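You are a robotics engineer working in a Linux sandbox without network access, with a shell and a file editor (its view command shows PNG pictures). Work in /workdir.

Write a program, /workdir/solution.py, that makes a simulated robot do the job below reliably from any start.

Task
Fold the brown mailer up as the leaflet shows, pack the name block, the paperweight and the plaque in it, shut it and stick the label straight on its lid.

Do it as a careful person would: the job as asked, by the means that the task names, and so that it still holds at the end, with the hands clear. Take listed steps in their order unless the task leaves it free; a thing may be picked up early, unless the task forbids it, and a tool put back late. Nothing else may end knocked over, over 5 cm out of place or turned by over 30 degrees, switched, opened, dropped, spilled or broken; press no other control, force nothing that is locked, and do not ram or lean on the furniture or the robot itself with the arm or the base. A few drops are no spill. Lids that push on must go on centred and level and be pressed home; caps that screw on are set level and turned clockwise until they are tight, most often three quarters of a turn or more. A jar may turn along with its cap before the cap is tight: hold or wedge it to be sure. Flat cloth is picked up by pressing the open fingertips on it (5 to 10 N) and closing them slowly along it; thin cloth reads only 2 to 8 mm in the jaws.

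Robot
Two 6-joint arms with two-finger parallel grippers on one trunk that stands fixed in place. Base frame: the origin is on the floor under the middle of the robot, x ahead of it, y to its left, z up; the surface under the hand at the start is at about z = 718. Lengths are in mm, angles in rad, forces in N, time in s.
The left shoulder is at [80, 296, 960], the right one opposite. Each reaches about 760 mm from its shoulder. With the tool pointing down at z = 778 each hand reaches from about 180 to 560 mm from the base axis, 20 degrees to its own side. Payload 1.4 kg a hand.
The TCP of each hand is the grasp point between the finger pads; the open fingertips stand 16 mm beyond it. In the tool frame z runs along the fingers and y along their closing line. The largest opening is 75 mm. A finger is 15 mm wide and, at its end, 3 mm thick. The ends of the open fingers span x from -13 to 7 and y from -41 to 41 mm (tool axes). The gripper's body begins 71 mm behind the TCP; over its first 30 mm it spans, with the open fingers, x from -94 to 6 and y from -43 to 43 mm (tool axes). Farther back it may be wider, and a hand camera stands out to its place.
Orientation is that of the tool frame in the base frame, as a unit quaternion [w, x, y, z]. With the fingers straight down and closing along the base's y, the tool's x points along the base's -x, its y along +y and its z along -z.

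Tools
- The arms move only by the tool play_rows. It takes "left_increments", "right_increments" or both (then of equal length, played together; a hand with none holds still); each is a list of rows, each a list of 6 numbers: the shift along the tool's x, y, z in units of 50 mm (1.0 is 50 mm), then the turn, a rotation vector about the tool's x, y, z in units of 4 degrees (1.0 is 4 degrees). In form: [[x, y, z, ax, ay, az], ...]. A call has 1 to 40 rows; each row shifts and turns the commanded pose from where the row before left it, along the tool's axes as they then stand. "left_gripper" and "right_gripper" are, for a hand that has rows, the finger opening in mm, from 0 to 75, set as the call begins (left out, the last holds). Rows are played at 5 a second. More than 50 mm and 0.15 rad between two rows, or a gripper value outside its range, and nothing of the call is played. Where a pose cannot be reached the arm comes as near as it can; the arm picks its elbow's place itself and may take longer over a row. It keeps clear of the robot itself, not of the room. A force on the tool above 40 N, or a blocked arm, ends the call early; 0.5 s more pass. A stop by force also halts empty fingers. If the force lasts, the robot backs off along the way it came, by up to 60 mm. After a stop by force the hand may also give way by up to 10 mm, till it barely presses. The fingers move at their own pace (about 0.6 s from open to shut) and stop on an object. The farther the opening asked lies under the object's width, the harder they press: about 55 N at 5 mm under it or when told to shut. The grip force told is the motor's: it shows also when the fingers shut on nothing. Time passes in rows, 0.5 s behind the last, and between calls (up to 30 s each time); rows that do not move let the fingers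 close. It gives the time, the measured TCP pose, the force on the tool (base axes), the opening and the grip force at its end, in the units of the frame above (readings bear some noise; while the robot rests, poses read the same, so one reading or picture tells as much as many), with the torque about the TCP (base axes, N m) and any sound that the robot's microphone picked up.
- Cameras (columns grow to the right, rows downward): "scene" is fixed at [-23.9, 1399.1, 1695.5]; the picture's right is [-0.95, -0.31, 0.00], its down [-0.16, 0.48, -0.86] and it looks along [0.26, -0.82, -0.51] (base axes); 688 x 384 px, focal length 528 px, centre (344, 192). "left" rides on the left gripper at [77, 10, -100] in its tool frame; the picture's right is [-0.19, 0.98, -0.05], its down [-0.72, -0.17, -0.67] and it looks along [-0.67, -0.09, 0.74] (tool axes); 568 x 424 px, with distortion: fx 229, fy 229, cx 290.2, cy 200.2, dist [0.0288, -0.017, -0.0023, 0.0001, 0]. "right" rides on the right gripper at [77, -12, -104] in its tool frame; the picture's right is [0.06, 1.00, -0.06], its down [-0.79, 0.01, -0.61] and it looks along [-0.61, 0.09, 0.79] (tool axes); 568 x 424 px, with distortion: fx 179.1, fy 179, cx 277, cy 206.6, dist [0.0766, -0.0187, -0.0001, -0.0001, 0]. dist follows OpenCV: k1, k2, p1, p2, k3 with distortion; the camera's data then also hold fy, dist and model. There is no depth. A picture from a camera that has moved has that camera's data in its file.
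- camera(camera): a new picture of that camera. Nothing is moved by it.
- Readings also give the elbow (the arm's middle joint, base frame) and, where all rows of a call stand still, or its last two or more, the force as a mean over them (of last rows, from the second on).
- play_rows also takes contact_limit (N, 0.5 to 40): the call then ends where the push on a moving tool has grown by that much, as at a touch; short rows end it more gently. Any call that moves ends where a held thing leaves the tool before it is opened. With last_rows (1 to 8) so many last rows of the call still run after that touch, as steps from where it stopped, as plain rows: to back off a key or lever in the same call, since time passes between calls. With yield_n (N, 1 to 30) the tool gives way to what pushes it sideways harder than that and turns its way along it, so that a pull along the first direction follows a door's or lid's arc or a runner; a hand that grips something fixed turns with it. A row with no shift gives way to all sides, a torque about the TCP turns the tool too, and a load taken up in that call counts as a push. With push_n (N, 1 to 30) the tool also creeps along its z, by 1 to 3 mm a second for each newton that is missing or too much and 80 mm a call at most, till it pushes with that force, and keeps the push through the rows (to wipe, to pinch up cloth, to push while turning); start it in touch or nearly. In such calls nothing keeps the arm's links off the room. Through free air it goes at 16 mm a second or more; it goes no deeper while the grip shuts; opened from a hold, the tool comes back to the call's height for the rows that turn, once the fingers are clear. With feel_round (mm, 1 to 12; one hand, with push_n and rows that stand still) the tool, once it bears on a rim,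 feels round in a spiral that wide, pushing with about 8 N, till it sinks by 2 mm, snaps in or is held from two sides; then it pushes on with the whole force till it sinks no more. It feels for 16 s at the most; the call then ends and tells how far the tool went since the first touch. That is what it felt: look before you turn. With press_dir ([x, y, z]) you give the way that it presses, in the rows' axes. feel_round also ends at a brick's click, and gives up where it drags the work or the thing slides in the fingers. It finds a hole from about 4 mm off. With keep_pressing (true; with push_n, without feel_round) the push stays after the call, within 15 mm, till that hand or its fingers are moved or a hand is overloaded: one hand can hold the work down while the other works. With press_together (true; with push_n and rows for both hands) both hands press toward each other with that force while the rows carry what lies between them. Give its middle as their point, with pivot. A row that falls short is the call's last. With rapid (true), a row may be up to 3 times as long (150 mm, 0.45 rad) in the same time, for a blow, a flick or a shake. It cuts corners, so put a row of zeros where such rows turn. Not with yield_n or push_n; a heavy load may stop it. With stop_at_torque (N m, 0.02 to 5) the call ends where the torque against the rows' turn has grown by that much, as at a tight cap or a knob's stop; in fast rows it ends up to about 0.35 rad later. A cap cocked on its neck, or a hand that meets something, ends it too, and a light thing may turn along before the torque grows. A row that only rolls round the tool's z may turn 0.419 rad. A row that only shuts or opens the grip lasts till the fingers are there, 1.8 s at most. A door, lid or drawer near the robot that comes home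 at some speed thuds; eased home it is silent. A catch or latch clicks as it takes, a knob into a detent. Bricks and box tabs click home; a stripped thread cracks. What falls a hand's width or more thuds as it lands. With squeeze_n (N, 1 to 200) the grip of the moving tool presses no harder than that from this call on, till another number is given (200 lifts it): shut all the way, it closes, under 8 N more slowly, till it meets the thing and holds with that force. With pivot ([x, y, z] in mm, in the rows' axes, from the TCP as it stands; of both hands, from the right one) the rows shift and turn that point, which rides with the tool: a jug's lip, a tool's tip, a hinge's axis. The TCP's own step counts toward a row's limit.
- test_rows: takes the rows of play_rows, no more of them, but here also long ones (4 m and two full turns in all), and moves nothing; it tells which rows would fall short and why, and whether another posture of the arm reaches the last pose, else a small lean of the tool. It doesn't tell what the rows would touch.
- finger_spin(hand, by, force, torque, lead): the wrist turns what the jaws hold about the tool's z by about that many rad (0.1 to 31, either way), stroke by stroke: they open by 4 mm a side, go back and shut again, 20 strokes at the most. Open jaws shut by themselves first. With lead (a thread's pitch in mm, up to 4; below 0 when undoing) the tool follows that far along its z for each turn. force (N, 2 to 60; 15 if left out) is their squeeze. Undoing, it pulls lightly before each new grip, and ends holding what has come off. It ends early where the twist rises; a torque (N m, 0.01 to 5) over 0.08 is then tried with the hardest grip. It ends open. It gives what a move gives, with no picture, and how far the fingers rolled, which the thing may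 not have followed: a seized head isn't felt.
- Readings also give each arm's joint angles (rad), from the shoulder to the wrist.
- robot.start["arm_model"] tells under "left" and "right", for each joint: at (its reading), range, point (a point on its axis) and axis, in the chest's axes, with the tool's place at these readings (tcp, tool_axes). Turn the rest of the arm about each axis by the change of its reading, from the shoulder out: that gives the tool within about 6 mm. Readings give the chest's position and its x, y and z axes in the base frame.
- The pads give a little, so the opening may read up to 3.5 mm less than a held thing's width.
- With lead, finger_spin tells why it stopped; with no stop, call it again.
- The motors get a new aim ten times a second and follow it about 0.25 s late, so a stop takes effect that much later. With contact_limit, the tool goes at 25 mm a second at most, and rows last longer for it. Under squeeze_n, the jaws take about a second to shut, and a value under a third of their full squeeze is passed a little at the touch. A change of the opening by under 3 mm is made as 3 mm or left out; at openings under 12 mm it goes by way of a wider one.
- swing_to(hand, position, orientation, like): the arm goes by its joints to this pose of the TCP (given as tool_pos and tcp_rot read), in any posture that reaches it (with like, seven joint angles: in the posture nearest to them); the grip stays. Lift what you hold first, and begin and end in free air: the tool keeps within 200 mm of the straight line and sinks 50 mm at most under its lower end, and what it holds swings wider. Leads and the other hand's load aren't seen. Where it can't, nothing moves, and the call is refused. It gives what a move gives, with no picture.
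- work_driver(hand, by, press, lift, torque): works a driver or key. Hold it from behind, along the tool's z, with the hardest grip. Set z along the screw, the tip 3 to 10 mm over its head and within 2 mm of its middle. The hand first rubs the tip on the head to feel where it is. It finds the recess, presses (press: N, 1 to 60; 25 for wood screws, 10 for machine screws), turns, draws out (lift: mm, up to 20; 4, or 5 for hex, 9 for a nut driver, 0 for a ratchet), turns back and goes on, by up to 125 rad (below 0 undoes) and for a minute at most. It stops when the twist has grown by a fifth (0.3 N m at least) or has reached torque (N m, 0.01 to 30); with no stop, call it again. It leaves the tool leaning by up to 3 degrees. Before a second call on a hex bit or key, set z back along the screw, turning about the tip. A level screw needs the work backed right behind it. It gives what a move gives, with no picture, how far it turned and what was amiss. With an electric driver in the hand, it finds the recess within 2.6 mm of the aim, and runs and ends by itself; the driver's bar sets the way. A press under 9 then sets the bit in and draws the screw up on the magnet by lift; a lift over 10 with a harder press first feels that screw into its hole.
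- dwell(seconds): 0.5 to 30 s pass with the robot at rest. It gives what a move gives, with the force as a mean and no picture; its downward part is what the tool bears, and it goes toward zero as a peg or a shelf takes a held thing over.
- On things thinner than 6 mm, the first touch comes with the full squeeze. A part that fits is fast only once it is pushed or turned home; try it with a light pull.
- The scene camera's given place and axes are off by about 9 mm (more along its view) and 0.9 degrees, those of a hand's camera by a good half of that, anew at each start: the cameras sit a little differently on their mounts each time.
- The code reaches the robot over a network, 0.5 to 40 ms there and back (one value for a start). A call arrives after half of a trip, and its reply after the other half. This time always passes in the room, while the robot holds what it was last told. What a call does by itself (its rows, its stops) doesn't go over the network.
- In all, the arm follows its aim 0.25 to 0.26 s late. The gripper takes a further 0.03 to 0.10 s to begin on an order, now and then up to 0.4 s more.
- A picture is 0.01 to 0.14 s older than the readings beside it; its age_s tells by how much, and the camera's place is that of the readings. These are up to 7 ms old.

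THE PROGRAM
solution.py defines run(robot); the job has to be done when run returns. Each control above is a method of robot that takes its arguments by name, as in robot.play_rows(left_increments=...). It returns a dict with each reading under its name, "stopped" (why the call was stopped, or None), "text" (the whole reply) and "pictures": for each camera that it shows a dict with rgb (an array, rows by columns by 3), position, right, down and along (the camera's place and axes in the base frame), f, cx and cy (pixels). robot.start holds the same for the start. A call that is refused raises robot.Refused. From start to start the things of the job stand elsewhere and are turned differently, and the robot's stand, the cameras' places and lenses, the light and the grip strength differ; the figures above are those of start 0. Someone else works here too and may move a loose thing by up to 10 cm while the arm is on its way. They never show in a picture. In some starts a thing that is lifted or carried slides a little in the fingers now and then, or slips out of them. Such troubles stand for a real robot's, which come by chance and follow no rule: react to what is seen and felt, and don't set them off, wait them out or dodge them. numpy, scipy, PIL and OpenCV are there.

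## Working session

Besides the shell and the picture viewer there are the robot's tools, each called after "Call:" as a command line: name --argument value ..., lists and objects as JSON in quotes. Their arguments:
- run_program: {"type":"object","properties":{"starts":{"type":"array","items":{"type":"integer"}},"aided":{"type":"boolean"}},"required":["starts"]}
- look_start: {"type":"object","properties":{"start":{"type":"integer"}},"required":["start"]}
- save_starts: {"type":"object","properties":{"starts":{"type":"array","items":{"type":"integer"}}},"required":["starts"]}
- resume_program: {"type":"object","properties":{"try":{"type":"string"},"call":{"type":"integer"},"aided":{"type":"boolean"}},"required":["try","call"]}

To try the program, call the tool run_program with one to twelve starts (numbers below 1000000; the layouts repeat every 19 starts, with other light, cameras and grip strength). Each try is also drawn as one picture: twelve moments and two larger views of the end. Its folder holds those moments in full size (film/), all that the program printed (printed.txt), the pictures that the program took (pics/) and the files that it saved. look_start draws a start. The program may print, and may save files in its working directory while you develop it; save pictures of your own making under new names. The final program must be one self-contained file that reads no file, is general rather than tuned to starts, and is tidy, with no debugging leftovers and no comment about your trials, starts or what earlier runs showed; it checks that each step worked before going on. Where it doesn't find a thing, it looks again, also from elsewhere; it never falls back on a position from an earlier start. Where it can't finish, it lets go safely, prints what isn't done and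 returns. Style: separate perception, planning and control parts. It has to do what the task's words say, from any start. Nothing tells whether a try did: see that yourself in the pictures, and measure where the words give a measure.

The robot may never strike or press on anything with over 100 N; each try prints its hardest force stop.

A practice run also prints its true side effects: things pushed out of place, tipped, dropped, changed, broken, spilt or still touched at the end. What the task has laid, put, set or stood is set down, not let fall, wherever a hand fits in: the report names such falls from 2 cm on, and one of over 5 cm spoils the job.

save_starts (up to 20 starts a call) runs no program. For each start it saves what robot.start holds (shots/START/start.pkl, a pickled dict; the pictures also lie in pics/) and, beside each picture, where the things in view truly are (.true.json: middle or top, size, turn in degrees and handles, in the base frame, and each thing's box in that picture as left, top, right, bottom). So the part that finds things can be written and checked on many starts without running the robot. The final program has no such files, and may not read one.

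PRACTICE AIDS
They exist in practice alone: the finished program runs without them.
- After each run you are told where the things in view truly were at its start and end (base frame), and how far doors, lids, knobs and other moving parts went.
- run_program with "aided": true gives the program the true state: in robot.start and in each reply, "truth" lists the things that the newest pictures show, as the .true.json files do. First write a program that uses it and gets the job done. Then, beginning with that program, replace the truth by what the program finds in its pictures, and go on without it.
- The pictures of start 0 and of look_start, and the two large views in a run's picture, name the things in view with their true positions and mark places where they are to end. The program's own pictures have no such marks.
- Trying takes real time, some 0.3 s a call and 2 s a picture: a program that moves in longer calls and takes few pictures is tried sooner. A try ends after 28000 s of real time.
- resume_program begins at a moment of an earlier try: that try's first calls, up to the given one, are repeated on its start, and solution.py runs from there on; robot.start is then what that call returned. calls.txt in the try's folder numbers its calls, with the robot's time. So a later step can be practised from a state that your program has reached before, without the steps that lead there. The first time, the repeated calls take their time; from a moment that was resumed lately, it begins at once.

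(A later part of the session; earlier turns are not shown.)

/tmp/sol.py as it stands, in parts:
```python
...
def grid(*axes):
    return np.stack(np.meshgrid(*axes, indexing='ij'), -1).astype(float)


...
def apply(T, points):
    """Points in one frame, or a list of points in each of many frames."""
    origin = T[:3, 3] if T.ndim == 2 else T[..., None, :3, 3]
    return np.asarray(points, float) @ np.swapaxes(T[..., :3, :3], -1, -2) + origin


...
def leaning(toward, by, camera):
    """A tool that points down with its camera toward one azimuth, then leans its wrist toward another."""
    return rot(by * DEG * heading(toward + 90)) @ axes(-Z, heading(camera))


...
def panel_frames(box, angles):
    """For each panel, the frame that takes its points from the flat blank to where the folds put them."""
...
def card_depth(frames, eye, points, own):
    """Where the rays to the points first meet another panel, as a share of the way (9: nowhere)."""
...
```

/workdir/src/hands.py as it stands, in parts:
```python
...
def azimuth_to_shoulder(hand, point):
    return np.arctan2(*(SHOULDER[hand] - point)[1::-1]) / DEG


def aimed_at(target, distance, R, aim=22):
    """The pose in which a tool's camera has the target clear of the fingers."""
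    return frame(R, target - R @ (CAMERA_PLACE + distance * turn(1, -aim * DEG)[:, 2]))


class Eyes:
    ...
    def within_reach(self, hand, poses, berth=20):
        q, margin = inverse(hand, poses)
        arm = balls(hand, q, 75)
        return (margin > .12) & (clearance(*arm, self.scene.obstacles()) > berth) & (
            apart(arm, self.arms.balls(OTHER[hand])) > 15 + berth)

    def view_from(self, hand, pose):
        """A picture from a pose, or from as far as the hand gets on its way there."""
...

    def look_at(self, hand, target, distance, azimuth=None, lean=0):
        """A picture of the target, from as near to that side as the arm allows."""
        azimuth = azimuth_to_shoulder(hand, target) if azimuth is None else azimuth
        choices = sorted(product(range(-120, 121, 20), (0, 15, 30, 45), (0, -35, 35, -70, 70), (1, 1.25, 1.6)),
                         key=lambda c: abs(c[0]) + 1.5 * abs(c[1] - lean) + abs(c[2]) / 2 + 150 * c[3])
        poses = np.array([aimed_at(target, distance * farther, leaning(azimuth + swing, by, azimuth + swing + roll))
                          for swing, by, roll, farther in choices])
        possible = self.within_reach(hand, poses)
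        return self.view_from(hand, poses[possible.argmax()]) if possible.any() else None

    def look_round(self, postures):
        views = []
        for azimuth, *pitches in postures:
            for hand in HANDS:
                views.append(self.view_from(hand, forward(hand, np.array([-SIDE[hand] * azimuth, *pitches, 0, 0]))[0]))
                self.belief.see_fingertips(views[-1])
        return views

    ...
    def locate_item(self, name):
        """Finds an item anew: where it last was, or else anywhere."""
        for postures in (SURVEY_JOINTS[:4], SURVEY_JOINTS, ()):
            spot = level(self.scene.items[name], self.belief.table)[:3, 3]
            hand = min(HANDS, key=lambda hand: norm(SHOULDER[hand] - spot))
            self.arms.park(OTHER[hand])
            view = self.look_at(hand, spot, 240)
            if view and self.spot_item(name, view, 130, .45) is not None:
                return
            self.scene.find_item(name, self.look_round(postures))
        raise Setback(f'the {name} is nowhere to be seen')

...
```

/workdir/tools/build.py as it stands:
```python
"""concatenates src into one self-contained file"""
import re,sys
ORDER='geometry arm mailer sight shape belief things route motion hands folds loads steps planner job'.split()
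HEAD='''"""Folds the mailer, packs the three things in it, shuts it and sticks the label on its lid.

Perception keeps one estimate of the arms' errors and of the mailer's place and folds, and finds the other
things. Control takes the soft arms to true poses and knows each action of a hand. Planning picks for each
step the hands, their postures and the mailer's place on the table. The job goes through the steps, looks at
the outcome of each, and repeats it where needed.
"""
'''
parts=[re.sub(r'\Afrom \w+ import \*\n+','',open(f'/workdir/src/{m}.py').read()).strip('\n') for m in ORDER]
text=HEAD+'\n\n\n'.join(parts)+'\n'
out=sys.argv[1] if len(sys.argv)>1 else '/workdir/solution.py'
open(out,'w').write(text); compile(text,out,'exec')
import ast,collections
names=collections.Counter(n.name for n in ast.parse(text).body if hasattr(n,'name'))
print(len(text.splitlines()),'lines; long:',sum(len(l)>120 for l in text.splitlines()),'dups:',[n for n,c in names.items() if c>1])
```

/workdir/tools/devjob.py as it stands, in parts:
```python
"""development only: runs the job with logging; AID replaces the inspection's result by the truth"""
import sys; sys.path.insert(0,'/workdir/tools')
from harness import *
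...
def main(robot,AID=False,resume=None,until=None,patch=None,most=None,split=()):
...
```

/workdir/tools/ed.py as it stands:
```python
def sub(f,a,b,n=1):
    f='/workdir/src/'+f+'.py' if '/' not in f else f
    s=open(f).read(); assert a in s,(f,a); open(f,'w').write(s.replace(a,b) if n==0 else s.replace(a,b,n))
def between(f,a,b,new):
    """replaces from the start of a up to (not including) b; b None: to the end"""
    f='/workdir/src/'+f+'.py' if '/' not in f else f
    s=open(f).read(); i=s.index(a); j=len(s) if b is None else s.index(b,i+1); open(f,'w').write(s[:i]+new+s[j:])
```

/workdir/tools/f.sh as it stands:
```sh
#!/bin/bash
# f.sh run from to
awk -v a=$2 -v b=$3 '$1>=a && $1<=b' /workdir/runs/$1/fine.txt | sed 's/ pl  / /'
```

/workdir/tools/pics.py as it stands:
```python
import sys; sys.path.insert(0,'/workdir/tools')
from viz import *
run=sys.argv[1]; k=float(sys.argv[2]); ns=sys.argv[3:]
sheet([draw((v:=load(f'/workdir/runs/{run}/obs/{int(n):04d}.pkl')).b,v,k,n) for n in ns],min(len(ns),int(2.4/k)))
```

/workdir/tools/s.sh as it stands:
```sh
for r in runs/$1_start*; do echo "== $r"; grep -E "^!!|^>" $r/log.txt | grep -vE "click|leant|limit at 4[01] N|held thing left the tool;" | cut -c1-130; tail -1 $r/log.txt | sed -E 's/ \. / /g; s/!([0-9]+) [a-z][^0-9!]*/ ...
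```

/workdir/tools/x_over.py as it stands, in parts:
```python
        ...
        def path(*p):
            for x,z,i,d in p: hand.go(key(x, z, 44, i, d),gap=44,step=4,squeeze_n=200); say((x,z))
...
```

Call:
run_program --starts '[85,130,142,77,82,86]' --aided true

```text
start 85: the program ran to its end; ended at 2617 s after 1110 calls; force stops 1, the hardest at 40 N; side effects: none; picture: runs/134_start85/film.png
truly, at the start (base frame, mm): brown mailer middle [341.0, -165.0, 715.0], turned 79.0 degrees; name block middle [319.0, 81.0, 723.0], turned -119.0 degrees; brown mailer inside top [337.0, -164.0, 717.0], turned 79.0 degrees; paperweight middle [553.0, -99.0, 722.0], turned 153.0 degrees; plaque middle [508.0, -57.0, 722.0], turned 48.0 degrees; label middle [107.0, -501.0, 789.0], turned -112.0 degrees; brown mailer left inner wall middle [306.0, -339.0, 715.0], turned to 0.0 degrees (shut 90.0, open 0.0); brown mailer left wall top middle [312.0, -309.0, 715.0], turned to 0.0 degrees (shut 90.0, open 0.0); brown mailer left outer wall middle [318.0, -279.0, 715.0], turned to -0.0 degrees (shut 90.0, open 0.0); brown mailer left back ear middle [241.0, -256.0, 715.0], turned to 0.0 degrees (shut 90.0, open 0.0); brown mailer left front ear middle [398.0, -287.0, 715.0], turned to -0.0 degrees (shut 90.0, open 0.0); brown mailer left lid wing middle [164.0, -229.0, 715.0], turned to 0.0 degrees (shut 90.0, open 0.0); leaflet middle [502.0, -465.0, 846.0], turned -128.0 degrees; brown mailer back wall middle [261.0, -149.0, 715.0], turned to -0.0 degrees (shut 90.0, open 0.0); label feeder middle [147.0, -517.0, 751.0], turned -112.0 degrees; brown mailer front wall middle [420.0, -181.0, 715.0], turned to 0.0 degrees (shut 90.0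, open 0.0)
truly, at the end (base frame, mm): label middle [396.0, -103.0, 770.0], turned -82.0 degrees; leaflet middle [502.0, -465.0, 846.0], turned -128.0 degrees; label feeder middle [147.0, -517.0, 751.0], turned -112.0 degrees; brown mailer right wall top middle [406.0, -165.0, 770.0], turned to 93.2 degrees (shut 90.0, open 0.0); brown mailer right outer wall middle [406.0, -168.0, 743.0], turned to 89.5 degrees (shut 90.0, open 0.0); brown mailer right inner wall middle [405.0, -161.0, 743.0], turned to 86.0 degrees (shut 90.0, open 0.0); brown mailer right lid wing middle [404.0, -153.0, 748.0], turned to 101.6 degrees (shut 90.0, open 0.0); brown mailer front wall middle [339.0, -89.0, 742.0], turned to 89.4 degrees (shut 90.0, open 0.0); brown mailer lid middle [393.0, -80.0, 768.0], turned to 91.5 degrees (shut 90.0, open 0.0); brown mailer tuck flap middle [342.0, -88.0, 741.0], turned to 88.0 degrees (shut 90.0, open 0.0); brown mailer back wall middle [445.0, -72.0, 743.0], turned to 91.1 degrees (shut 90.0, open 0.0); brown mailer left wall top middle [379.0, 4.0, 770.0], turned to 92.3 degrees (shut 90.0, open 0.0)
truly, parts that move: brown mailer left inner wall turns from 90 (shut) to 0 (open) degrees: 0 at the start, 0 to 109.7 on the way, 86.9 at the end; brown mailer left wall top turns from 90 (shut) to 0 (open) degrees: 0 at the start, 0 to 108.2 on the way, 92.3 at the end; brown mailer left outer wall turns from 90 (shut) to 0 (open) degrees: -0 at the start, -0 to 90.5 on the way, 89.5 at the end; brown mailer left back ear turns from 90 (shut) to 0 (open) degrees: 0 at the start, -23.7 to 145.4 on the way, 89.5 at the end; brown mailer left front ear turns from 90 (shut) to 0 (open) degrees: -0 at the start, -37.8 to 155.9 on the way, 89.5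 at the end; brown mailer left lid wing turns from 90 (shut) to 0 (open) degrees: 0 at the start, -0.6 to 164.6 on the way, 91.6 at the end; brown mailer back wall turns from 90 (shut) to 0 (open) degrees: -0 at the start, -0 to 144.7 on the way, 91.1 at the end; brown mailer front wall turns from 90 (shut) to 0 (open) degrees: 0 at the start, 0 to 149 on the way, 89.4 at the end

start 130: the program ran to its end; ended at 4594 s after 1921 calls; force stops 2, the hardest at 44 N; side effects: none; picture: runs/134_start130/film.png
truly, at the start (base frame, mm): brown mailer middle [401.0, -133.0, 714.0], turned -79.0 degrees; name block middle [513.0, 178.0, 722.0], turned -80.0 degrees; brown mailer inside top [405.0, -132.0, 716.0], turned -79.0 degrees; paperweight middle [637.0, 142.0, 721.0], turned 123.0 degrees; plaque middle [483.0, 74.0, 721.0], turned 59.0 degrees; label middle [480.0, -420.0, 788.0], turned -111.0 degrees; brown mailer right front ear middle [344.0, -254.0, 714.0], turned to -0.0 degrees (shut 90.0, open 0.0); brown mailer front wall middle [322.0, -148.0, 714.0], turned to 0.0 degrees (shut 90.0, open 0.0); brown mailer right outer wall middle [424.0, -247.0, 714.0], turned to -0.0 degrees (shut 90.0, open 0.0); brown mailer right wall top middle [430.0, -277.0, 714.0], turned to 0.0 degrees (shut 90.0, open 0.0); brown mailer right inner wall middle [436.0, -307.0, 714.0], turned to 0.0 degrees (shut 90.0, open 0.0); brown mailer right back ear middle [501.0, -224.0, 714.0], turned to 0.0 degrees (shut 90.0, open 0.0); brown mailer left front ear middle [302.0, -42.0, 714.0], turned to -0.0 degrees (shut 90.0, open 0.0); brown mailer back wall middle [481.0, -117.0, 714.0], turned to -0.0 degrees (shut 90.0, open 0.0); brown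 mailer left outer wall middle [379.0, -19.0, 714.0], turned to -0.0 degrees (shut 90.0, open 0.0); brown mailer left wall top middle [373.0, 11.0, 714.0], turned to 0.0 degrees (shut 90.0, open 0.0)
truly, at the end (base frame, mm): brown mailer middle [461.0, 15.0, 714.0], turned -101.0 degrees; name block middle [489.0, 31.0, 725.0], turned -102.0 degrees; brown mailer inside top [465.0, 14.0, 716.0], turned -101.0 degrees; paperweight middle [637.0, 142.0, 721.0], turned 123.0 degrees; label middle [480.0, -420.0, 788.0], turned -111.0 degrees; label feeder middle [520.0, -435.0, 750.0], turned -111.0 degrees; brown mailer left wall top middle [478.0, 98.0, 770.0], turned to 85.6 degrees (shut 90.0, open 0.0); brown mailer right lid wing middle [511.0, -94.0, 820.0], turned to 0.0 degrees (shut 90.0, open 0.0); brown mailer left lid wing middle [549.0, 96.0, 820.0], turned to 0.0 degrees (shut 90.0, open 0.0); brown mailer left outer wall middle [479.0, 102.0, 742.0], turned to 89.5 degrees (shut 90.0, open 0.0); brown mailer right wall top middle [445.0, -69.0, 769.0], turned to 90.0 degrees (shut 90.0, open 0.0); brown mailer left inner wall middle [477.0, 95.0, 743.0], turned to 94.3 degrees (shut 90.0, open 0.0); brown mailer right front ear middle [415.0, -63.0, 741.0], turned to 89.5 degrees (shut 90.0, open 0.0); brown mailer right outer wall middle [444.0, -72.0, 742.0], turned to 89.5 degrees (shut 90.0, open 0.0); brown mailer right inner wall middle [446.0, -66.0, 742.0], turned to 90.1 degrees (shut 90.0, open 0.0); brown mailer right back ear middle [475.0, -75.0, 741.0], turned to 89.5 degrees (shut 90.0, open 0.0)
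truly, parts that move: brown mailer right front ear turns from 90 (shut) to 0 (open) degrees: -0 at the start, -26.8 to 148.9 on the way, 89.5 at the end; brown mailer front wall turns from 90 (shut) to 0 (open) degrees: 0 at the start, 0 to 145.8 on the way, 89.2 at the end; brown mailer right outer wall turns from 90 (shut) to 0 (open) degrees: -0 at the start, -0 to 90.5 on the way, 89.5 at the end; brown mailer right wall top turns from 90 (shut) to 0 (open) degrees: 0 at the start, -0.2 to 109.6 on the way, 90 at the end; brown mailer right inner wall turns from 90 (shut) to 0 (open) degrees: 0 at the start, -0.1 to 111.9 on the way, 90.1 at the end; brown mailer right back ear turns from 90 (shut) to 0 (open) degrees: 0 at the start, -21.9 to 145.7 on the way, 89.5 at the end; brown mailer left front ear turns from 90 (shut) to 0 (open) degrees: -0 at the start, -26.8 to 154.9 on the way, 89.5 at the end; brown mailer back wall turns from 90 (shut) to 0 (open) degrees: -0 at the start, -0 to 144 on the way, 89.3 at the end

start 142: the program ran to its end; ended at 2713 s after 1153 calls; force stops 0; side effects: none; picture: runs/134_start142/film.png
truly, at the start (base frame, mm): brown mailer middle [341.0, -165.0, 715.0], turned 79.0 degrees; name block middle [319.0, 81.0, 723.0], turned -119.0 degrees; brown mailer inside top [337.0, -164.0, 717.0], turned 79.0 degrees; paperweight middle [553.0, -99.0, 722.0], turned 153.0 degrees; plaque middle [508.0, -57.0, 722.0], turned 48.0 degrees; label middle [107.0, -501.0, 789.0], turned -112.0 degrees; leaflet middle [502.0, -465.0, 846.0], turned -128.0 degrees; brown mailer left inner wall middle [306.0, -339.0, 715.0], turned to 0.0 degrees (shut 90.0, open 0.0); brown mailer left wall top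 middle [312.0, -309.0, 715.0], turned to 0.0 degrees (shut 90.0, open 0.0); brown mailer left front ear middle [398.0, -287.0, 715.0], turned to -0.0 degrees (shut 90.0, open 0.0); brown mailer left outer wall middle [318.0, -279.0, 715.0], turned to -0.0 degrees (shut 90.0, open 0.0); brown mailer left back ear middle [241.0, -256.0, 715.0], turned to 0.0 degrees (shut 90.0, open 0.0); label feeder middle [147.0, -517.0, 751.0], turned -112.0 degrees; brown mailer front wall middle [420.0, -181.0, 715.0], turned to 0.0 degrees (shut 90.0, open 0.0); brown mailer left lid wing middle [164.0, -229.0, 715.0], turned to 0.0 degrees (shut 90.0, open 0.0); brown mailer back wall middle [261.0, -149.0, 715.0], turned to -0.0 degrees (shut 90.0, open 0.0)
truly, at the end (base frame, mm): label middle [401.0, -98.0, 769.0], turned -82.0 degrees; leaflet middle [502.0, -465.0, 846.0], turned -128.0 degrees; label feeder middle [147.0, -517.0, 751.0], turned -112.0 degrees; brown mailer right wall top middle [411.0, -159.0, 770.0], turned to 92.7 degrees (shut 90.0, open 0.0); brown mailer right outer wall middle [412.0, -163.0, 743.0], turned to 89.5 degrees (shut 90.0, open 0.0); brown mailer right lid wing middle [410.0, -149.0, 748.0], turned to 95.3 degrees (shut 90.0, open 0.0); brown mailer right inner wall middle [410.0, -155.0, 743.0], turned to 86.5 degrees (shut 90.0, open 0.0); brown mailer front wall middle [345.0, -83.0, 742.0], turned to 89.3 degrees (shut 90.0, open 0.0); brown mailer tuck flap middle [348.0, -83.0, 741.0], turned to 88.1 degrees (shut 90.0, open 0.0); brown mailer lid middle [398.0, -75.0, 768.0], turned to 91.5 degrees (shut 90.0, open 0.0); brown mailer back wall middle [450.0, -67.0, 743.0], turned to 91.1 degrees (shut 90.0, open 0.0); brown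 mailer left wall top middle [384.0, 9.0, 770.0], turned to 88.8 degrees (shut 90.0, open 0.0)
truly, parts that move: brown mailer left inner wall turns from 90 (shut) to 0 (open) degrees: 0 at the start, 0 to 107.7 on the way, 90.5 at the end; brown mailer left wall top turns from 90 (shut) to 0 (open) degrees: 0 at the start, 0 to 109.4 on the way, 88.8 at the end; brown mailer left front ear turns from 90 (shut) to 0 (open) degrees: -0 at the start, -60.9 to 158.4 on the way, 89.5 at the end; brown mailer left outer wall turns from 90 (shut) to 0 (open) degrees: -0 at the start, -0 to 90.5 on the way, 89.5 at the end; brown mailer left back ear turns from 90 (shut) to 0 (open) degrees: 0 at the start, -27.1 to 144.7 on the way, 89.5 at the end; brown mailer front wall turns from 90 (shut) to 0 (open) degrees: 0 at the start, 0 to 155.3 on the way, 89.3 at the end; brown mailer left lid wing turns from 90 (shut) to 0 (open) degrees: 0 at the start, -0.5 to 170 on the way, 101.2 at the end; brown mailer back wall turns from 90 (shut) to 0 (open) degrees: -0 at the start, -0 to 145.9 on the way, 91.1 at the end

start 77: the program ran to its end; ended at 2606 s after 1139 calls; force stops 3, the hardest at 40 N; side effects: none; picture: runs/134_start77/film.png
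truly, at the start (base frame, mm): brown mailer middle [268.0, 51.0, 714.0], turned -99.0 degrees; name block middle [263.0, 327.0, 722.0], turned -121.0 degrees; brown mailer inside top [272.0, 50.0, 716.0], turned -99.0 degrees; paperweight middle [461.0, 191.0, 721.0], turned -138.0 degrees; plaque middle [355.0, 290.0, 721.0], turned -44.0 degrees; label middle [353.0, -410.0, 788.0], turned -89.0 degrees; brown mailer right outer wall middle [250.0, -64.0, 714.0], turned to -0.0 degrees (shut 90.0, open 0.0); brown mailer right wall top middle [246.0, -94.0, 714.0], turned to 0.0 degrees (shut 90.0, open 0.0); brown mailer right back ear middle [330.0, -68.0, 714.0], turned to 0.0 degrees (shut 90.0, open 0.0); brown mailer right inner wall middle [241.0, -124.0, 714.0], turned to 0.0 degrees (shut 90.0, open 0.0); brown mailer right front ear middle [173.0, -44.0, 714.0], turned to -0.0 degrees (shut 90.0, open 0.0); brown mailer back wall middle [348.0, 39.0, 714.0], turned to -0.0 degrees (shut 90.0, open 0.0); brown mailer front wall middle [188.0, 63.0, 714.0], turned to 0.0 degrees (shut 90.0, open 0.0); brown mailer right lid wing middle [413.0, -69.0, 714.0], turned to 0.0 degrees (shut 90.0, open 0.0); brown mailer left inner wall middle [295.0, 226.0, 714.0], turned to 0.0 degrees (shut 90.0, open 0.0); brown mailer lid middle [427.0, 27.0, 714.0], turned to -0.0 degrees (shut 90.0, open 0.0)
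truly, at the end (base frame, mm): label middle [398.0, -75.0, 768.0], turned -73.0 degrees; label feeder middle [396.0, -409.0, 750.0], turned -89.0 degrees; brown mailer right wall top middle [420.0, -136.0, 769.0], turned to 92.5 degrees (shut 90.0, open 0.0); brown mailer right outer wall middle [421.0, -140.0, 742.0], turned to 89.5 degrees (shut 90.0, open 0.0); brown mailer right inner wall middle [419.0, -133.0, 742.0], turned to 87.6 degrees (shut 90.0, open 0.0); brown mailer right lid wing middle [417.0, -124.0, 747.0], turned to 102.5 degrees (shut 90.0, open 0.0); brown mailer front wall middle [344.0, -71.0, 741.0], turned to 89.4 degrees (shut 90.0, open 0.0); brown mailer tuck flap middle [346.0, -70.0, 740.0], turned to 88.0 degrees (shut 90.0, open 0.0); brown mailer lid middle [396.0, -55.0, 767.0], turned to 91.5 degrees (shut 90.0, open 0.0); brown mailer left wall top middle [370.0, 26.0, 769.0], turned to 94.4 degrees (shut 90.0, open 0.0); brown mailer left outer wall middle [369.0, 30.0, 742.0], turned to 89.5 degrees (shut 90.0, open 0.0); brown mailer left inner wall middle [371.0, 23.0, 742.0], turned to 84.9 degrees (shut 90.0, open 0.0); brown mailer left lid wing middle [373.0, 17.0, 747.0], turned to 94.0 degrees (shut 90.0, open 0.0)
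truly, parts that move: brown mailer right outer wall turns from 90 (shut) to 0 (open) degrees: -0 at the start, -0 to 90.5 on the way, 89.5 at the end; brown mailer right wall top turns from 90 (shut) to 0 (open) degrees: 0 at the start, -0.2 to 112.6 on the way, 92.5 at the end; brown mailer right back ear turns from 90 (shut) to 0 (open) degrees: 0 at the start, -57.1 to 145.9 on the way, 89.5 at the end; brown mailer right inner wall turns from 90 (shut) to 0 (open) degrees: 0 at the start, -1.5 to 111.7 on the way, 87.6 at the end; brown mailer right front ear turns from 90 (shut) to 0 (open) degrees: -0 at the start, -27.1 to 151.6 on the way, 89.5 at the end; brown mailer back wall turns from 90 (shut) to 0 (open) degrees: -0 at the start, -0 to 154.2 on the way, 91.1 at the end; brown mailer front wall turns from 90 (shut) to 0 (open) degrees: 0 at the start, 0 to 145.9 on the way, 89.4 at the end; brown mailer right lid wing turns from 90 (shut) to 0 (open) degrees: 0 at the start, -0.5 to 172 on the way, 102.5 at the end

start 82: the program ran to its end; ended at 2583 s after 1103 calls; force stops 0; side effects: none; picture: runs/134_start82/film.png
truly, at the start (base frame, mm): brown mailer middle [243.0, -30.0, 719.0], turned -91.0 degrees; name block middle [233.0, 241.0, 726.0], turned -6.0 degrees; brown mailer inside top [247.0, -30.0, 720.0], turned -91.0 degrees; paperweight middle [455.0, 175.0, 725.0], turned 85.0 degrees; plaque middle [366.0, 205.0, 725.0], turned 28.0 degrees; label middle [338.0, -445.0, 792.0], turned -71.0 degrees; brown mailer left back ear middle [324.0, 77.0, 719.0], turned to 0.0 degrees (shut 90.0, open 0.0); brown mailer left inner wall middle [245.0, 147.0, 719.0], turned to 0.0 degrees (shut 90.0, open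 0.0); brown mailer left lid wing middle [405.0, 65.0, 719.0], turned to 0.0 degrees (shut 90.0, open 0.0); brown mailer left wall top middle [245.0, 117.0, 719.0], turned to 0.0 degrees (shut 90.0, open 0.0); brown mailer left outer wall middle [244.0, 86.0, 719.0], turned to -0.0 degrees (shut 90.0, open 0.0); brown mailer back wall middle [324.0, -31.0, 719.0], turned to -0.0 degrees (shut 90.0, open 0.0); brown mailer right outer wall middle [241.0, -146.0, 719.0], turned to -0.0 degrees (shut 90.0, open 0.0); brown mailer right back ear middle [321.0, -139.0, 719.0], turned to 0.0 degrees (shut 90.0, open 0.0); brown mailer left front ear middle [165.0, 80.0, 719.0], turned to -0.0 degrees (shut 90.0, open 0.0); brown mailer lid middle [403.0, -32.0, 719.0], turned to -0.0 degrees (shut 90.0, open 0.0)
truly, at the end (base frame, mm): label middle [414.0, -40.0, 773.0], turned -72.0 degrees; label feeder middle [378.0, -431.0, 755.0], turned -71.0 degrees; brown mailer right wall top middle [438.0, -101.0, 773.0], turned to 94.0 degrees (shut 90.0, open 0.0); brown mailer left wall top middle [383.0, 60.0, 773.0], turned to 92.5 degrees (shut 90.0, open 0.0); brown mailer right outer wall middle [439.0, -104.0, 746.0], turned to 89.5 degrees (shut 90.0, open 0.0); brown mailer right inner wall middle [437.0, -98.0, 746.0], turned to 85.5 degrees (shut 90.0, open 0.0); brown mailer right lid wing middle [435.0, -89.0, 752.0], turned to 101.5 degrees (shut 90.0, open 0.0); brown mailer left outer wall middle [382.0, 63.0, 746.0], turned to 89.5 degrees (shut 90.0, open 0.0); brown mailer left inner wall middle [384.0, 57.0, 746.0], turned to 86.7 degrees (shut 90.0, open 0.0); brown mailer left lid wing middle [386.0, 53.0, 751.0], turned to 89.8 degrees (shut 90.0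, open 0.0); brown mailer front wall middle [360.0, -38.0, 746.0], turned to 89.3 degrees (shut 90.0, open 0.0); brown mailer tuck flap middle [362.0, -37.0, 745.0], turned to 88.1 degrees (shut 90.0, open 0.0); brown mailer lid middle [411.0, -20.0, 771.0], turned to 91.5 degrees (shut 90.0, open 0.0)
truly, parts that move: brown mailer left back ear turns from 90 (shut) to 0 (open) degrees: 0 at the start, -26.7 to 144.3 on the way, 89.5 at the end; brown mailer left inner wall turns from 90 (shut) to 0 (open) degrees: 0 at the start, 0 to 106.6 on the way, 86.7 at the end; brown mailer left lid wing turns from 90 (shut) to 0 (open) degrees: 0 at the start, 0 to 154.8 on the way, 89.8 at the end; brown mailer left wall top turns from 90 (shut) to 0 (open) degrees: 0 at the start, -0.1 to 108.3 on the way, 92.5 at the end; brown mailer left outer wall turns from 90 (shut) to 0 (open) degrees: -0 at the start, -0 to 90.5 on the way, 89.5 at the end; brown mailer back wall turns from 90 (shut) to 0 (open) degrees: -0 at the start, -0 to 145.7 on the way, 91.1 at the end; brown mailer right outer wall turns from 90 (shut) to 0 (open) degrees: -0 at the start, -0 to 90.5 on the way, 89.5 at the end; brown mailer right back ear turns from 90 (shut) to 0 (open) degrees: 0 at the start, -26.7 to 149 on the way, 89.5 at the end

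start 86: the program ran to its end; ended at 2542 s after 1121 calls; force stops 1, the hardest at 40 N; side effects: none; picture: runs/134_start86/film.png
truly, at the start (base frame, mm): brown mailer middle [321.0, -77.0, 727.0], turned -104.0 degrees; name block middle [330.0, 171.0, 734.0], turned -35.0 degrees; brown mailer inside top [325.0, -78.0, 728.0], turned -104.0 degrees; paperweight middle [588.0, -34.0, 733.0], turned -159.0 degrees; plaque middle [451.0, 144.0, 733.0], turned 52.0 degrees; label middle [234.0, -475.0, 801.0], turned -115.0 degrees; brown mailer right back ear middle [372.0, -201.0, 727.0], turned to 0.0 degrees (shut 90.0, open 0.0); brown mailer right outer wall middle [293.0, -189.0, 727.0], turned to -0.0 degrees (shut 90.0, open 0.0); brown mailer right wall top middle [286.0, -219.0, 727.0], turned to 0.0 degrees (shut 90.0, open 0.0); brown mailer right inner wall middle [278.0, -249.0, 727.0], turned to 0.0 degrees (shut 90.0, open 0.0); brown mailer right lid wing middle [454.0, -210.0, 727.0], turned to 0.0 degrees (shut 90.0, open 0.0); brown mailer back wall middle [400.0, -96.0, 727.0], turned to -0.0 degrees (shut 90.0, open 0.0); brown mailer right front ear middle [218.0, -163.0, 727.0], turned to -0.0 degrees (shut 90.0, open 0.0); brown mailer left inner wall middle [364.0, 95.0, 727.0], turned to 0.0 degrees (shut 90.0, open 0.0); brown mailer left wall top middle [357.0, 66.0, 727.0], turned to 0.0 degrees (shut 90.0, open 0.0); brown mailer left front ear middle [270.0, 47.0, 727.0], turned to -0.0 degrees (shut 90.0, open 0.0)
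truly, at the end (base frame, mm): label middle [429.0, -15.0, 781.0], turned -71.0 degrees; label feeder middle [273.0, -493.0, 763.0], turned -115.0 degrees; leaflet middle [595.0, -379.0, 858.0], turned -126.0 degrees; brown mailer left wall top middle [399.0, 87.0, 782.0], turned to 85.9 degrees (shut 90.0, open 0.0); brown mailer left outer wall middle [398.0, 90.0, 755.0], turned to 89.5 degrees (shut 90.0, open 0.0); brown mailer left inner wall middle [400.0, 83.0, 755.0], turned to 93.3 degrees (shut 90.0, open 0.0); brown mailer right wall top middle [457.0, -74.0, 782.0], turned to 92.6 degrees (shut 90.0, open 0.0); brown mailer left lid wing middle [404.0, 76.0, 760.0], turned to 101.1 degrees (shut 90.0, open 0.0); brown mailer right outer wall middle [458.0, -77.0, 755.0], turned to 89.5 degrees (shut 90.0, open 0.0); brown mailer right inner wall middle [455.0, -70.0, 755.0], turned to 86.7 degrees (shut 90.0, open 0.0); brown mailer right lid wing middle [453.0, -62.0, 760.0], turned to 102.6 degrees (shut 90.0, open 0.0); brown mailer front wall middle [377.0, -12.0, 754.0], turned to 89.3 degrees (shut 90.0, open 0.0); brown mailer tuck flap middle [380.0, -11.0, 753.0], turned to 88.1 degrees (shut 90.0, open 0.0)
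truly, parts that move: brown mailer right back ear turns from 90 (shut) to 0 (open) degrees: 0 at the start, -44.8 to 145.9 on the way, 89.5 at the end; brown mailer right outer wall turns from 90 (shut) to 0 (open) degrees: -0 at the start, -0 to 90.5 on the way, 89.5 at the end; brown mailer right wall top turns from 90 (shut) to 0 (open) degrees: 0 at the start, 0 to 108.8 on the way, 92.6 at the end; brown mailer right inner wall turns from 90 (shut) to 0 (open) degrees: 0 at the start, 0 to 109.7 on the way, 86.7 at the end; brown mailer right lid wing turns from 90 (shut) to 0 (open) degrees: 0 at the start, -0.2 to 172 on the way, 102.6 at the end; brown mailer back wall turns from 90 (shut) to 0 (open) degrees: -0 at the start, -0 to 150.7 on the way, 91.1 at the end; brown mailer right front ear turns from 90 (shut) to 0 (open) degrees: -0 at the start, -32 to 149 on the way, 89.5 at the end; brown mailer left inner wall turns from 90 (shut) to 0 (open) degrees: 0 at the start, 0 to 108.4 on the way, 93.3 at the end
```

```bash
cd /workdir && tools/s.sh 133; tools/s.sh 134
```

```text
== runs/133_start128
END 1 m m 2 m 3 4 m m 5 6 7 8 9 10 11 12 13 14 15 16 17 m 18 19 20 21 22 DONE nam[-20,22,10,-1,0] pla[-19,-19,9,0,0] pap[45,-7,9,153,0] lab[18,1,54,0,3] n1055 sim2393 real2492
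== runs/134_start130
> 126 stopped in row 4 (right hand): the force on the tool passed its limit at 42 N (the readings are from after the stop); the co
> 128 stopped (right hand): the force on the tool passed its limit at 44 N (the readings are from after the stop); the commanded p
!! 131 the mailer is stuck @ advance:71 move_mailer:116 drag:219 expect:247
!! 737 the paperweight is nowhere to be seen @ locate_item:135
!! 815 the paperweight is nowhere to be seen @ locate_item:135
!! 893 the paperweight is nowhere to be seen @ locate_item:135
!! 971 the paperweight is nowhere to be seen @ locate_item:135
!! 1049 the paperweight is nowhere to be seen @ locate_item:135
!! 1127 the paperweight is nowhere to be seen @ locate_item:135
!! 1205 the paperweight is nowhere to be seen @ locate_item:135
!! 1283 the paperweight is nowhere to be seen @ locate_item:135
!! 1361 the paperweight is nowhere to be seen @ locate_item:135
!! 1439 the paperweight is nowhere to be seen @ locate_item:135
!! 1517 the paperweight is nowhere to be seen @ locate_item:135
!! 1595 the paperweight is nowhere to be seen @ locate_item:135
!! 1673 the paperweight is nowhere to be seen @ locate_item:135
!! 1751 the paperweight is nowhere to be seen @ locate_item:135
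!! 1829 the paperweight is nowhere to be seen @ locate_item:135
!! 1907 the paperweight is nowhere to be seen @ locate_item:135
!! 1920 could not pack the paperweight: the paperweight is nowhere t @ work_at:54
END 1 m m m !2 m 3 4 m 5 6 7 8 9 10 11 12 13 !!!!!!!!!!!!!!!!!461,15,-101] f89 b89 l-16 rfe90 rbe90 ro90 rt90 ri90 lfe90 lbe90 lo90 lt86 li94 nam[-21,24,11,-1,0] pla[-434,-174,7,100,0] pap[-158,149,7,-136,0] lab[423,102,74,-10,0] n1921 sim4594 real4413
== runs/134_start142
!! 269 the mailer is stuck @ advance:71 move_mailer:116 drag:219 expect:247
END 1 2 m m m m !3 m 4 m 5 6 7 8 9 10 11 12 13 14 15 16 17 m 18 19 20 21 22 DONE nam[-18,21,11,-179,0] pla[-20,-23,10,-178,0] pap[42,-9,10,175,0] lab[23,-1,54,-1,3] n1153 sim2713 real3544
== runs/134_start77
END 1 m m m 2 m 3 4 m 5 6 7 8 9 10 11 12 13 14 15 m 16 17 m 18 19 m 20 21 22 DONE nam[-31,29,11,-174,0] pla[-22,-25,10,0,0] pap[28,3,10,-1,0] lab[20,-3,54,0,3] n1139 sim2606 real3325
== runs/134_start82
!! 58 the name block has moved @ carry:160 pick_up:24 look:280 expect:247
END 1 m !2 m 3 m 4 m 5 6 7 8 9 10 11 12 13 14 15 16 17 m 18 19 20 21 22 DONE nam[-18,24,10,0,0] pla[-20,-23,9,-1,0] pap[43,-4,9,-167,0] lab[19,-2,54,-1,3] n1103 sim2583 real3419
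== runs/134_start85
!! 118 the name block has moved @ carry:160 pick_up:22 look:280 expect:247
END 1 2 m !3 4 m 5 6 7 8 9 10 11 12 13 14 15 16 17 m 18 19 20 21 22 DONE nam[-19,22,11,179,0] pla[-23,-23,10,180,0] pap[42,-2,10,-115,0] lab[23,0,55,-1,3] n1110 sim2617 real3462
== runs/134_start86
!! 731 the paperweight has moved @ carry:160 pick_up:22 look:280 expect:247
END 1 m m m 2 m 3 4 m 5 6 7 8 9 10 11 12 13 !14 15 16 17 m 18 19 20 21 22 DONE nam[-18,23,10,-1,0] pla[-19,-28,9,-179,0] pap[44,-4,9,-48,0] lab[21,-7,54,-1,3] n1121 sim2542 real3369
```

```bash
cd /workdir && export OMP_NUM_THREADS=1 && grep -vE "glance" runs/134_start130/log.txt | awk '/survey|carry|spot|put|move/' | head -24 | cut -c1-150; ls runs/134_start130/obs | awk -F. '$1>655 && $1<740' | tr '\n' ' '; python tools/pics.py 134_start130 0.8 $(ls runs/134_start130/obs | awk -F. '$1>668 && $1<740 {print $1+0}' | head -6); tools/f.sh 134_start130 120 132
```

```text
survey 48 [401,-133,-79] [382,-128,-78] feeder [460,-410,-108] nam[491,186,99]e[2,2,-2] pla[461,77,60]e[1,-3,0] pap[613,149,3]e[0,-2,0]
move 48 r+1 pin[19, 64] r7 [115,0] [420,0,-10] 25/25
spot 51 name block True [496,180,100] e[7,-4,0]
carry 51 name block l [496,180,280] > [500,450,60]
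spot 54 name block True [494,179,101] e[5,-5,0]
spot 56 name block True [494,180,100] e[5,-5,0]
put 70 nam[-547,222,8,140,0]
move 83 r+1 pin[19, 64] r7 [115,0] [420,-40,-10] 23/23
spot 86 plaque True [469,75,60] e[8,-5,0]
carry 86 plaque l [469,75,60] > [350,475,0]
spot 89 plaque True [466,80,60] e[5,0,0]
spot 91 plaque True [465,80,60] e[4,0,0]
put 105 pla[-601,88,7,78,0]
move 118 r+1 pin[19, 64] r7 [176,0] [420,-120,-20] 19/19
!! 131 the mailer is stuck @ advance:71 move_mailer:116 drag:219 expect:247
move 144 r+1 pin[19, 64] r3 [115,0] [420,-120,-20] 15/15
move 211 r+1 pin[19, 64] r7 [176,0] [420,-60,-10] 11/11
move 310 l-1 grip_wall[0] r1 [30,-54,27] [440,20,-100] 27/27
spot 640 name block True [502,452,61] e[16,0,-1]
carry 640 name block l [502,452,61] > [440,20,-101]
spot 643 name block False [502,452,61] e[16,0,-1]
spot 643 name block False [502,452,61] e[16,0,-1]
spot 645 name block True [500,452,61] e[14,0,-1]
put 659 nam[-21,24,11,-1,0]
0663.pkl 0665.pkl 0668.pkl 0670.pkl 0675.pkl 0677.pkl 0680.pkl 0682.pkl 0684.pkl 0686.pkl 0688.pkl 0691.pkl 0694.pkl 0697.pkl 0699.pkl 0702.pkl 0704.pkl 0706.pkl 0708.pkl 0710.pkl 0713.pkl 0716.pkl 0718.pkl 0720.pkl 0722.pkl 0724.pkl 0726.pkl 0729.pkl 0731.pkl 0734.pkl 0737.pkl 120 r[176,2,31] d[1,1,0] F[0,-3,1] g64
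122 r[177,-1,1] d[1,-1,0] F[0,-1,10] g64
123 r[175,-4,-1] d[-1,-4,-3] F[-1,2,19] g64
124 r[171,14,0] d[-5,4,-2] F[-1,-9,20] g64 x408 y-128 yaw-68
125 r[167,26,-2] d[-10,-22,-4] F[-1,-19,30] g62 x417 y-130 yaw-61
126 r[176,26,7] d[13,-80,2] F[0,2,8] g64 x415
127 sw 
128 sw  x411 y-132 yaw-64
129 r[177,31,9] d[18,-85,4] F[1,-9,11] g61
130 r[197,48,25] d[38,-67,20] F[0,0,-1] g58
131 r[174,56,82] d[28,-52,16] F[0,3,-2] g58
132 sw 
```

View /workdir/v/a.png

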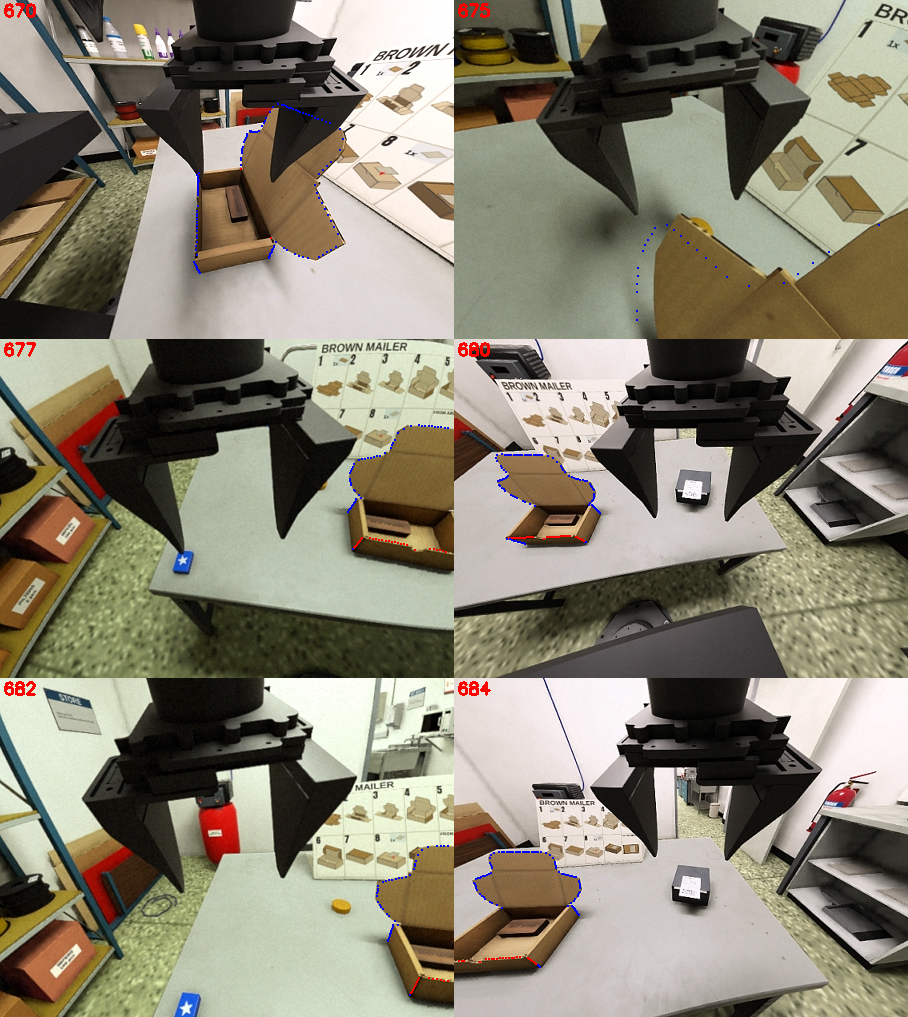

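```bash
cd /workdir && export OMP_NUM_THREADS=1 && cat > /tmp/e.py <<'E'
import sys; sys.path.insert(0,'/workdir/tools')
from ed import *
between('hands','    def look_at','    def look_round','''    def look_at(self, hand, target, distance, azimuth, lean=0, span=0):
        """A picture of the target, from as near to that side as the arm allows.

        With a span, the mailer is to hide as little as can be of a square that wide round the target."""
        choices = sorted(product(range(-120, 121, 20), (0, 15, 30, 45), (0, -35, 35, -70, 70), (1, 1.25, 1.6)),
                         key=lambda c: abs(c[0]) + 1.5 * abs(c[1] - lean) + abs(c[2]) / 2 + 150 * c[3])
        poses = np.array([aimed_at(target, distance * farther, leaning(azimuth + swing, by, azimuth + swing + roll))
                          for swing, by, roll, farther in choices])
        poses = list(poses[self.within_reach(hand, poses)])
        if span:
            panels = panel_frames(self.belief.box, self.belief.angles)
            square = target + grid(*[(-span / 2, 0, span / 2)] * 2, [10]).reshape(-1, 3)
            poses.sort(key=lambda T: (card_depth(panels, apply(T, CAMERA_PLACE), square, -1) < 1).sum())
        return self.view_from(hand, poses[0]) if poses else None

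''')
sub('hands',"for postures in (SURVEY_JOINTS[:4], SURVEY_JOINTS, ()):","for swing, postures in ((0, SURVEY_JOINTS[:4]), (40, SURVEY_JOINTS), (-40, ())):")
sub('hands',"view = self.look_at(hand, spot, 240)","view = self.look_at(hand, spot, 240, azimuth_to_shoulder(hand, spot) + swing, span=100)")
E
python /tmp/e.py; ls runs/134_start130/at*; cat > solution.py <<'E'
import sys; sys.path.insert(0,'/workdir/tools')
from devjob import main
def run(robot): main(robot,resume='134_start130/at672',until='bend the right',most=3)
E
```

```text
runs/134_start130/at211.pkl
runs/134_start130/at279.pkl
runs/134_start130/at310.pkl
runs/134_start130/at369.pkl
runs/134_start130/at399.pkl
runs/134_start130/at428.pkl
runs/134_start130/at457.pkl
runs/134_start130/at48.pkl
runs/134_start130/at494.pkl
runs/134_start130/at530.pkl
runs/134_start130/at592.pkl
runs/134_start130/at637.pkl
runs/134_start130/at672.pkl
```

Call:
resume_program --try "134_start130" --call 672 --aided true

```text
start 130: the program ran to its end; ended at 1767 s after 69 calls; force stops 2, the hardest at 44 N; side effects: none; picture: runs/135_start130/film.png
truly, at the start (base frame, mm): brown mailer middle [401.0, -133.0, 714.0], turned -79.0 degrees; name block middle [513.0, 178.0, 722.0], turned -80.0 degrees; brown mailer inside top [405.0, -132.0, 716.0], turned -79.0 degrees; paperweight middle [637.0, 142.0, 721.0], turned 123.0 degrees; plaque middle [483.0, 74.0, 721.0], turned 59.0 degrees; label middle [480.0, -420.0, 788.0], turned -111.0 degrees; brown mailer right front ear middle [344.0, -254.0, 714.0], turned to -0.0 degrees (shut 90.0, open 0.0); brown mailer front wall middle [322.0, -148.0, 714.0], turned to 0.0 degrees (shut 90.0, open 0.0); brown mailer right outer wall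 middle [424.0, -247.0, 714.0], turned to -0.0 degrees (shut 90.0, open 0.0); brown mailer right wall top middle [430.0, -277.0, 714.0], turned to 0.0 degrees (shut 90.0, open 0.0); brown mailer right inner wall middle [436.0, -307.0, 714.0], turned to 0.0 degrees (shut 90.0, open 0.0); brown mailer right back ear middle [501.0, -224.0, 714.0], turned to 0.0 degrees (shut 90.0, open 0.0); brown mailer left front ear middle [302.0, -42.0, 714.0], turned to -0.0 degrees (shut 90.0, open 0.0); brown mailer back wall middle [481.0, -117.0, 714.0], turned to -0.0 degrees (shut 90.0, open 0.0); brown mailer left outer wall middle [379.0, -19.0, 714.0], turned to -0.0 degrees (shut 90.0, open 0.0); brown mailer left wall top middle [373.0, 11.0, 714.0], turned to 0.0 degrees (shut 90.0, open 0.0)
truly, at the end (base frame, mm): brown mailer middle [457.0, 16.0, 714.0], turned -100.0 degrees; name block middle [487.0, 32.0, 725.0], turned -101.0 degrees; brown mailer inside top [461.0, 15.0, 716.0], turned -100.0 degrees; paperweight middle [447.0, -30.0, 724.0], turned 40.0 degrees; plaque middle [437.0, 39.0, 724.0], turned -100.0 degrees; label middle [480.0, -420.0, 788.0], turned -111.0 degrees; label feeder middle [520.0, -435.0, 750.0], turned -111.0 degrees; brown mailer left wall top middle [472.0, 99.0, 770.0], turned to 85.6 degrees (shut 90.0, open 0.0); brown mailer right lid wing middle [508.0, -92.0, 820.0], turned to 0.0 degrees (shut 90.0, open 0.0); brown mailer left lid wing middle [543.0, 98.0, 820.0], turned to 0.0 degrees (shut 90.0, open 0.0); brown mailer left outer wall middle [473.0, 103.0, 742.0], turned to 89.5 degrees (shut 90.0, open 0.0); brown mailer right wall top middle [442.0, -68.0, 769.0], turned to 89.9 degrees (shut 90.0, open 0.0); brown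 mailer left inner wall middle [472.0, 96.0, 743.0], turned to 94.2 degrees (shut 90.0, open 0.0); brown mailer right front ear middle [412.0, -63.0, 741.0], turned to 89.5 degrees (shut 90.0, open 0.0); brown mailer right outer wall middle [441.0, -72.0, 742.0], turned to 89.5 degrees (shut 90.0, open 0.0); brown mailer right inner wall middle [442.0, -65.0, 742.0], turned to 90.1 degrees (shut 90.0, open 0.0)
truly, parts that move: brown mailer right front ear turns from 90 (shut) to 0 (open) degrees: -0 at the start, -26.8 to 148.9 on the way, 89.5 at the end; brown mailer front wall turns from 90 (shut) to 0 (open) degrees: 0 at the start, 0 to 145.8 on the way, 89.2 at the end; brown mailer right outer wall turns from 90 (shut) to 0 (open) degrees: -0 at the start, -0 to 90.5 on the way, 89.5 at the end; brown mailer right wall top turns from 90 (shut) to 0 (open) degrees: 0 at the start, -0.2 to 109.6 on the way, 89.9 at the end; brown mailer right inner wall turns from 90 (shut) to 0 (open) degrees: 0 at the start, -0.1 to 111.9 on the way, 90.1 at the end; brown mailer right back ear turns from 90 (shut) to 0 (open) degrees: 0 at the start, -21.9 to 145.7 on the way, 89.5 at the end; brown mailer left front ear turns from 90 (shut) to 0 (open) degrees: -0 at the start, -26.8 to 154.9 on the way, 89.5 at the end; brown mailer back wall turns from 90 (shut) to 0 (open) degrees: -0 at the start, -0 to 144 on the way, 89.4 at the end
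```

```bash
cd /workdir && grep -v glance runs/135_start130/log.txt | cut -c1-170 | head -50
```

```text
STEP 13 pack the paperweight @ 672
spot 675 paperweight True [623,145,2] e[9,-5,0]
carry 675 paperweight l [623,145,342] > [440,20,-100]
spot 677 paperweight True [624,144,71] e[10,-6,0]
spot 679 paperweight True [622,145,78] e[8,-5,0]
put 693 pap[47,-1,10,140,0]
= 706 t1697 [457,15,-100] err[0,1,-1,0]
STEP 14 pack the plaque @ 706
spot 709 plaque True [345,481,-180] e[1,3,0]
carry 709 plaque l [345,481,0] > [436,21,-100]
spot 711 plaque True [347,485,179] e[3,7,-1]
spot 713 plaque True [346,487,-180] e[2,9,1]
put 727 pla[-19,-24,10,0,0]
= 740 t1761 [457,16,-100] err[1,0,-1,0]
STEP 15 bend the right wing @ 740
END 13 14 15 [457,16,-100] f89 b89 l-16 rfe90 rbe90 ro90 rt90 ri90 lfe90 lbe90 lo90 lt86 li94 nam[-21,27,11,-1,0] pla[-19,-24,10,0,0] pap[47,-2,10,140,0] lab[425,98,74,-1
```

```bash
cd /workdir && python tools/build.py && python -m pyflakes solution.py 2>&1 | head; head -30 solution.py; cp solution.py dev/built_136.py
```

```text
2674 lines; long: 0 dups: []
python3.13: No module named pyflakes
"""Folds the mailer, packs the three things in it, shuts it and sticks the label on its lid.

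Perception keeps one estimate of the arms' errors and of the mailer's place and folds, and finds the other
things. Control takes the soft arms to true poses and knows each action of a hand. Planning picks for each
step the hands, their postures and the mailer's place on the table. The job goes through the steps, looks at
the outcome of each, and repeats it where needed.
"""
import re
from collections import Counter, defaultdict, namedtuple
from contextlib import ExitStack, contextmanager, suppress
from itertools import product

import cv2
import numpy as np
from scipy import ndimage, optimize, spatial, special
from scipy.spatial.transform import Rotation

# ======================================================================================================
# Geometry (mm, N; angles in degrees, but joint angles and rotation vectors in rad)
# ======================================================================================================

DEG = np.pi / 180
X, Y, Z = np.eye(3)


class Setback(Exception):
    """A step did not go as meant: the hands let go, and the job is looked at anew."""


def norm(v):
```

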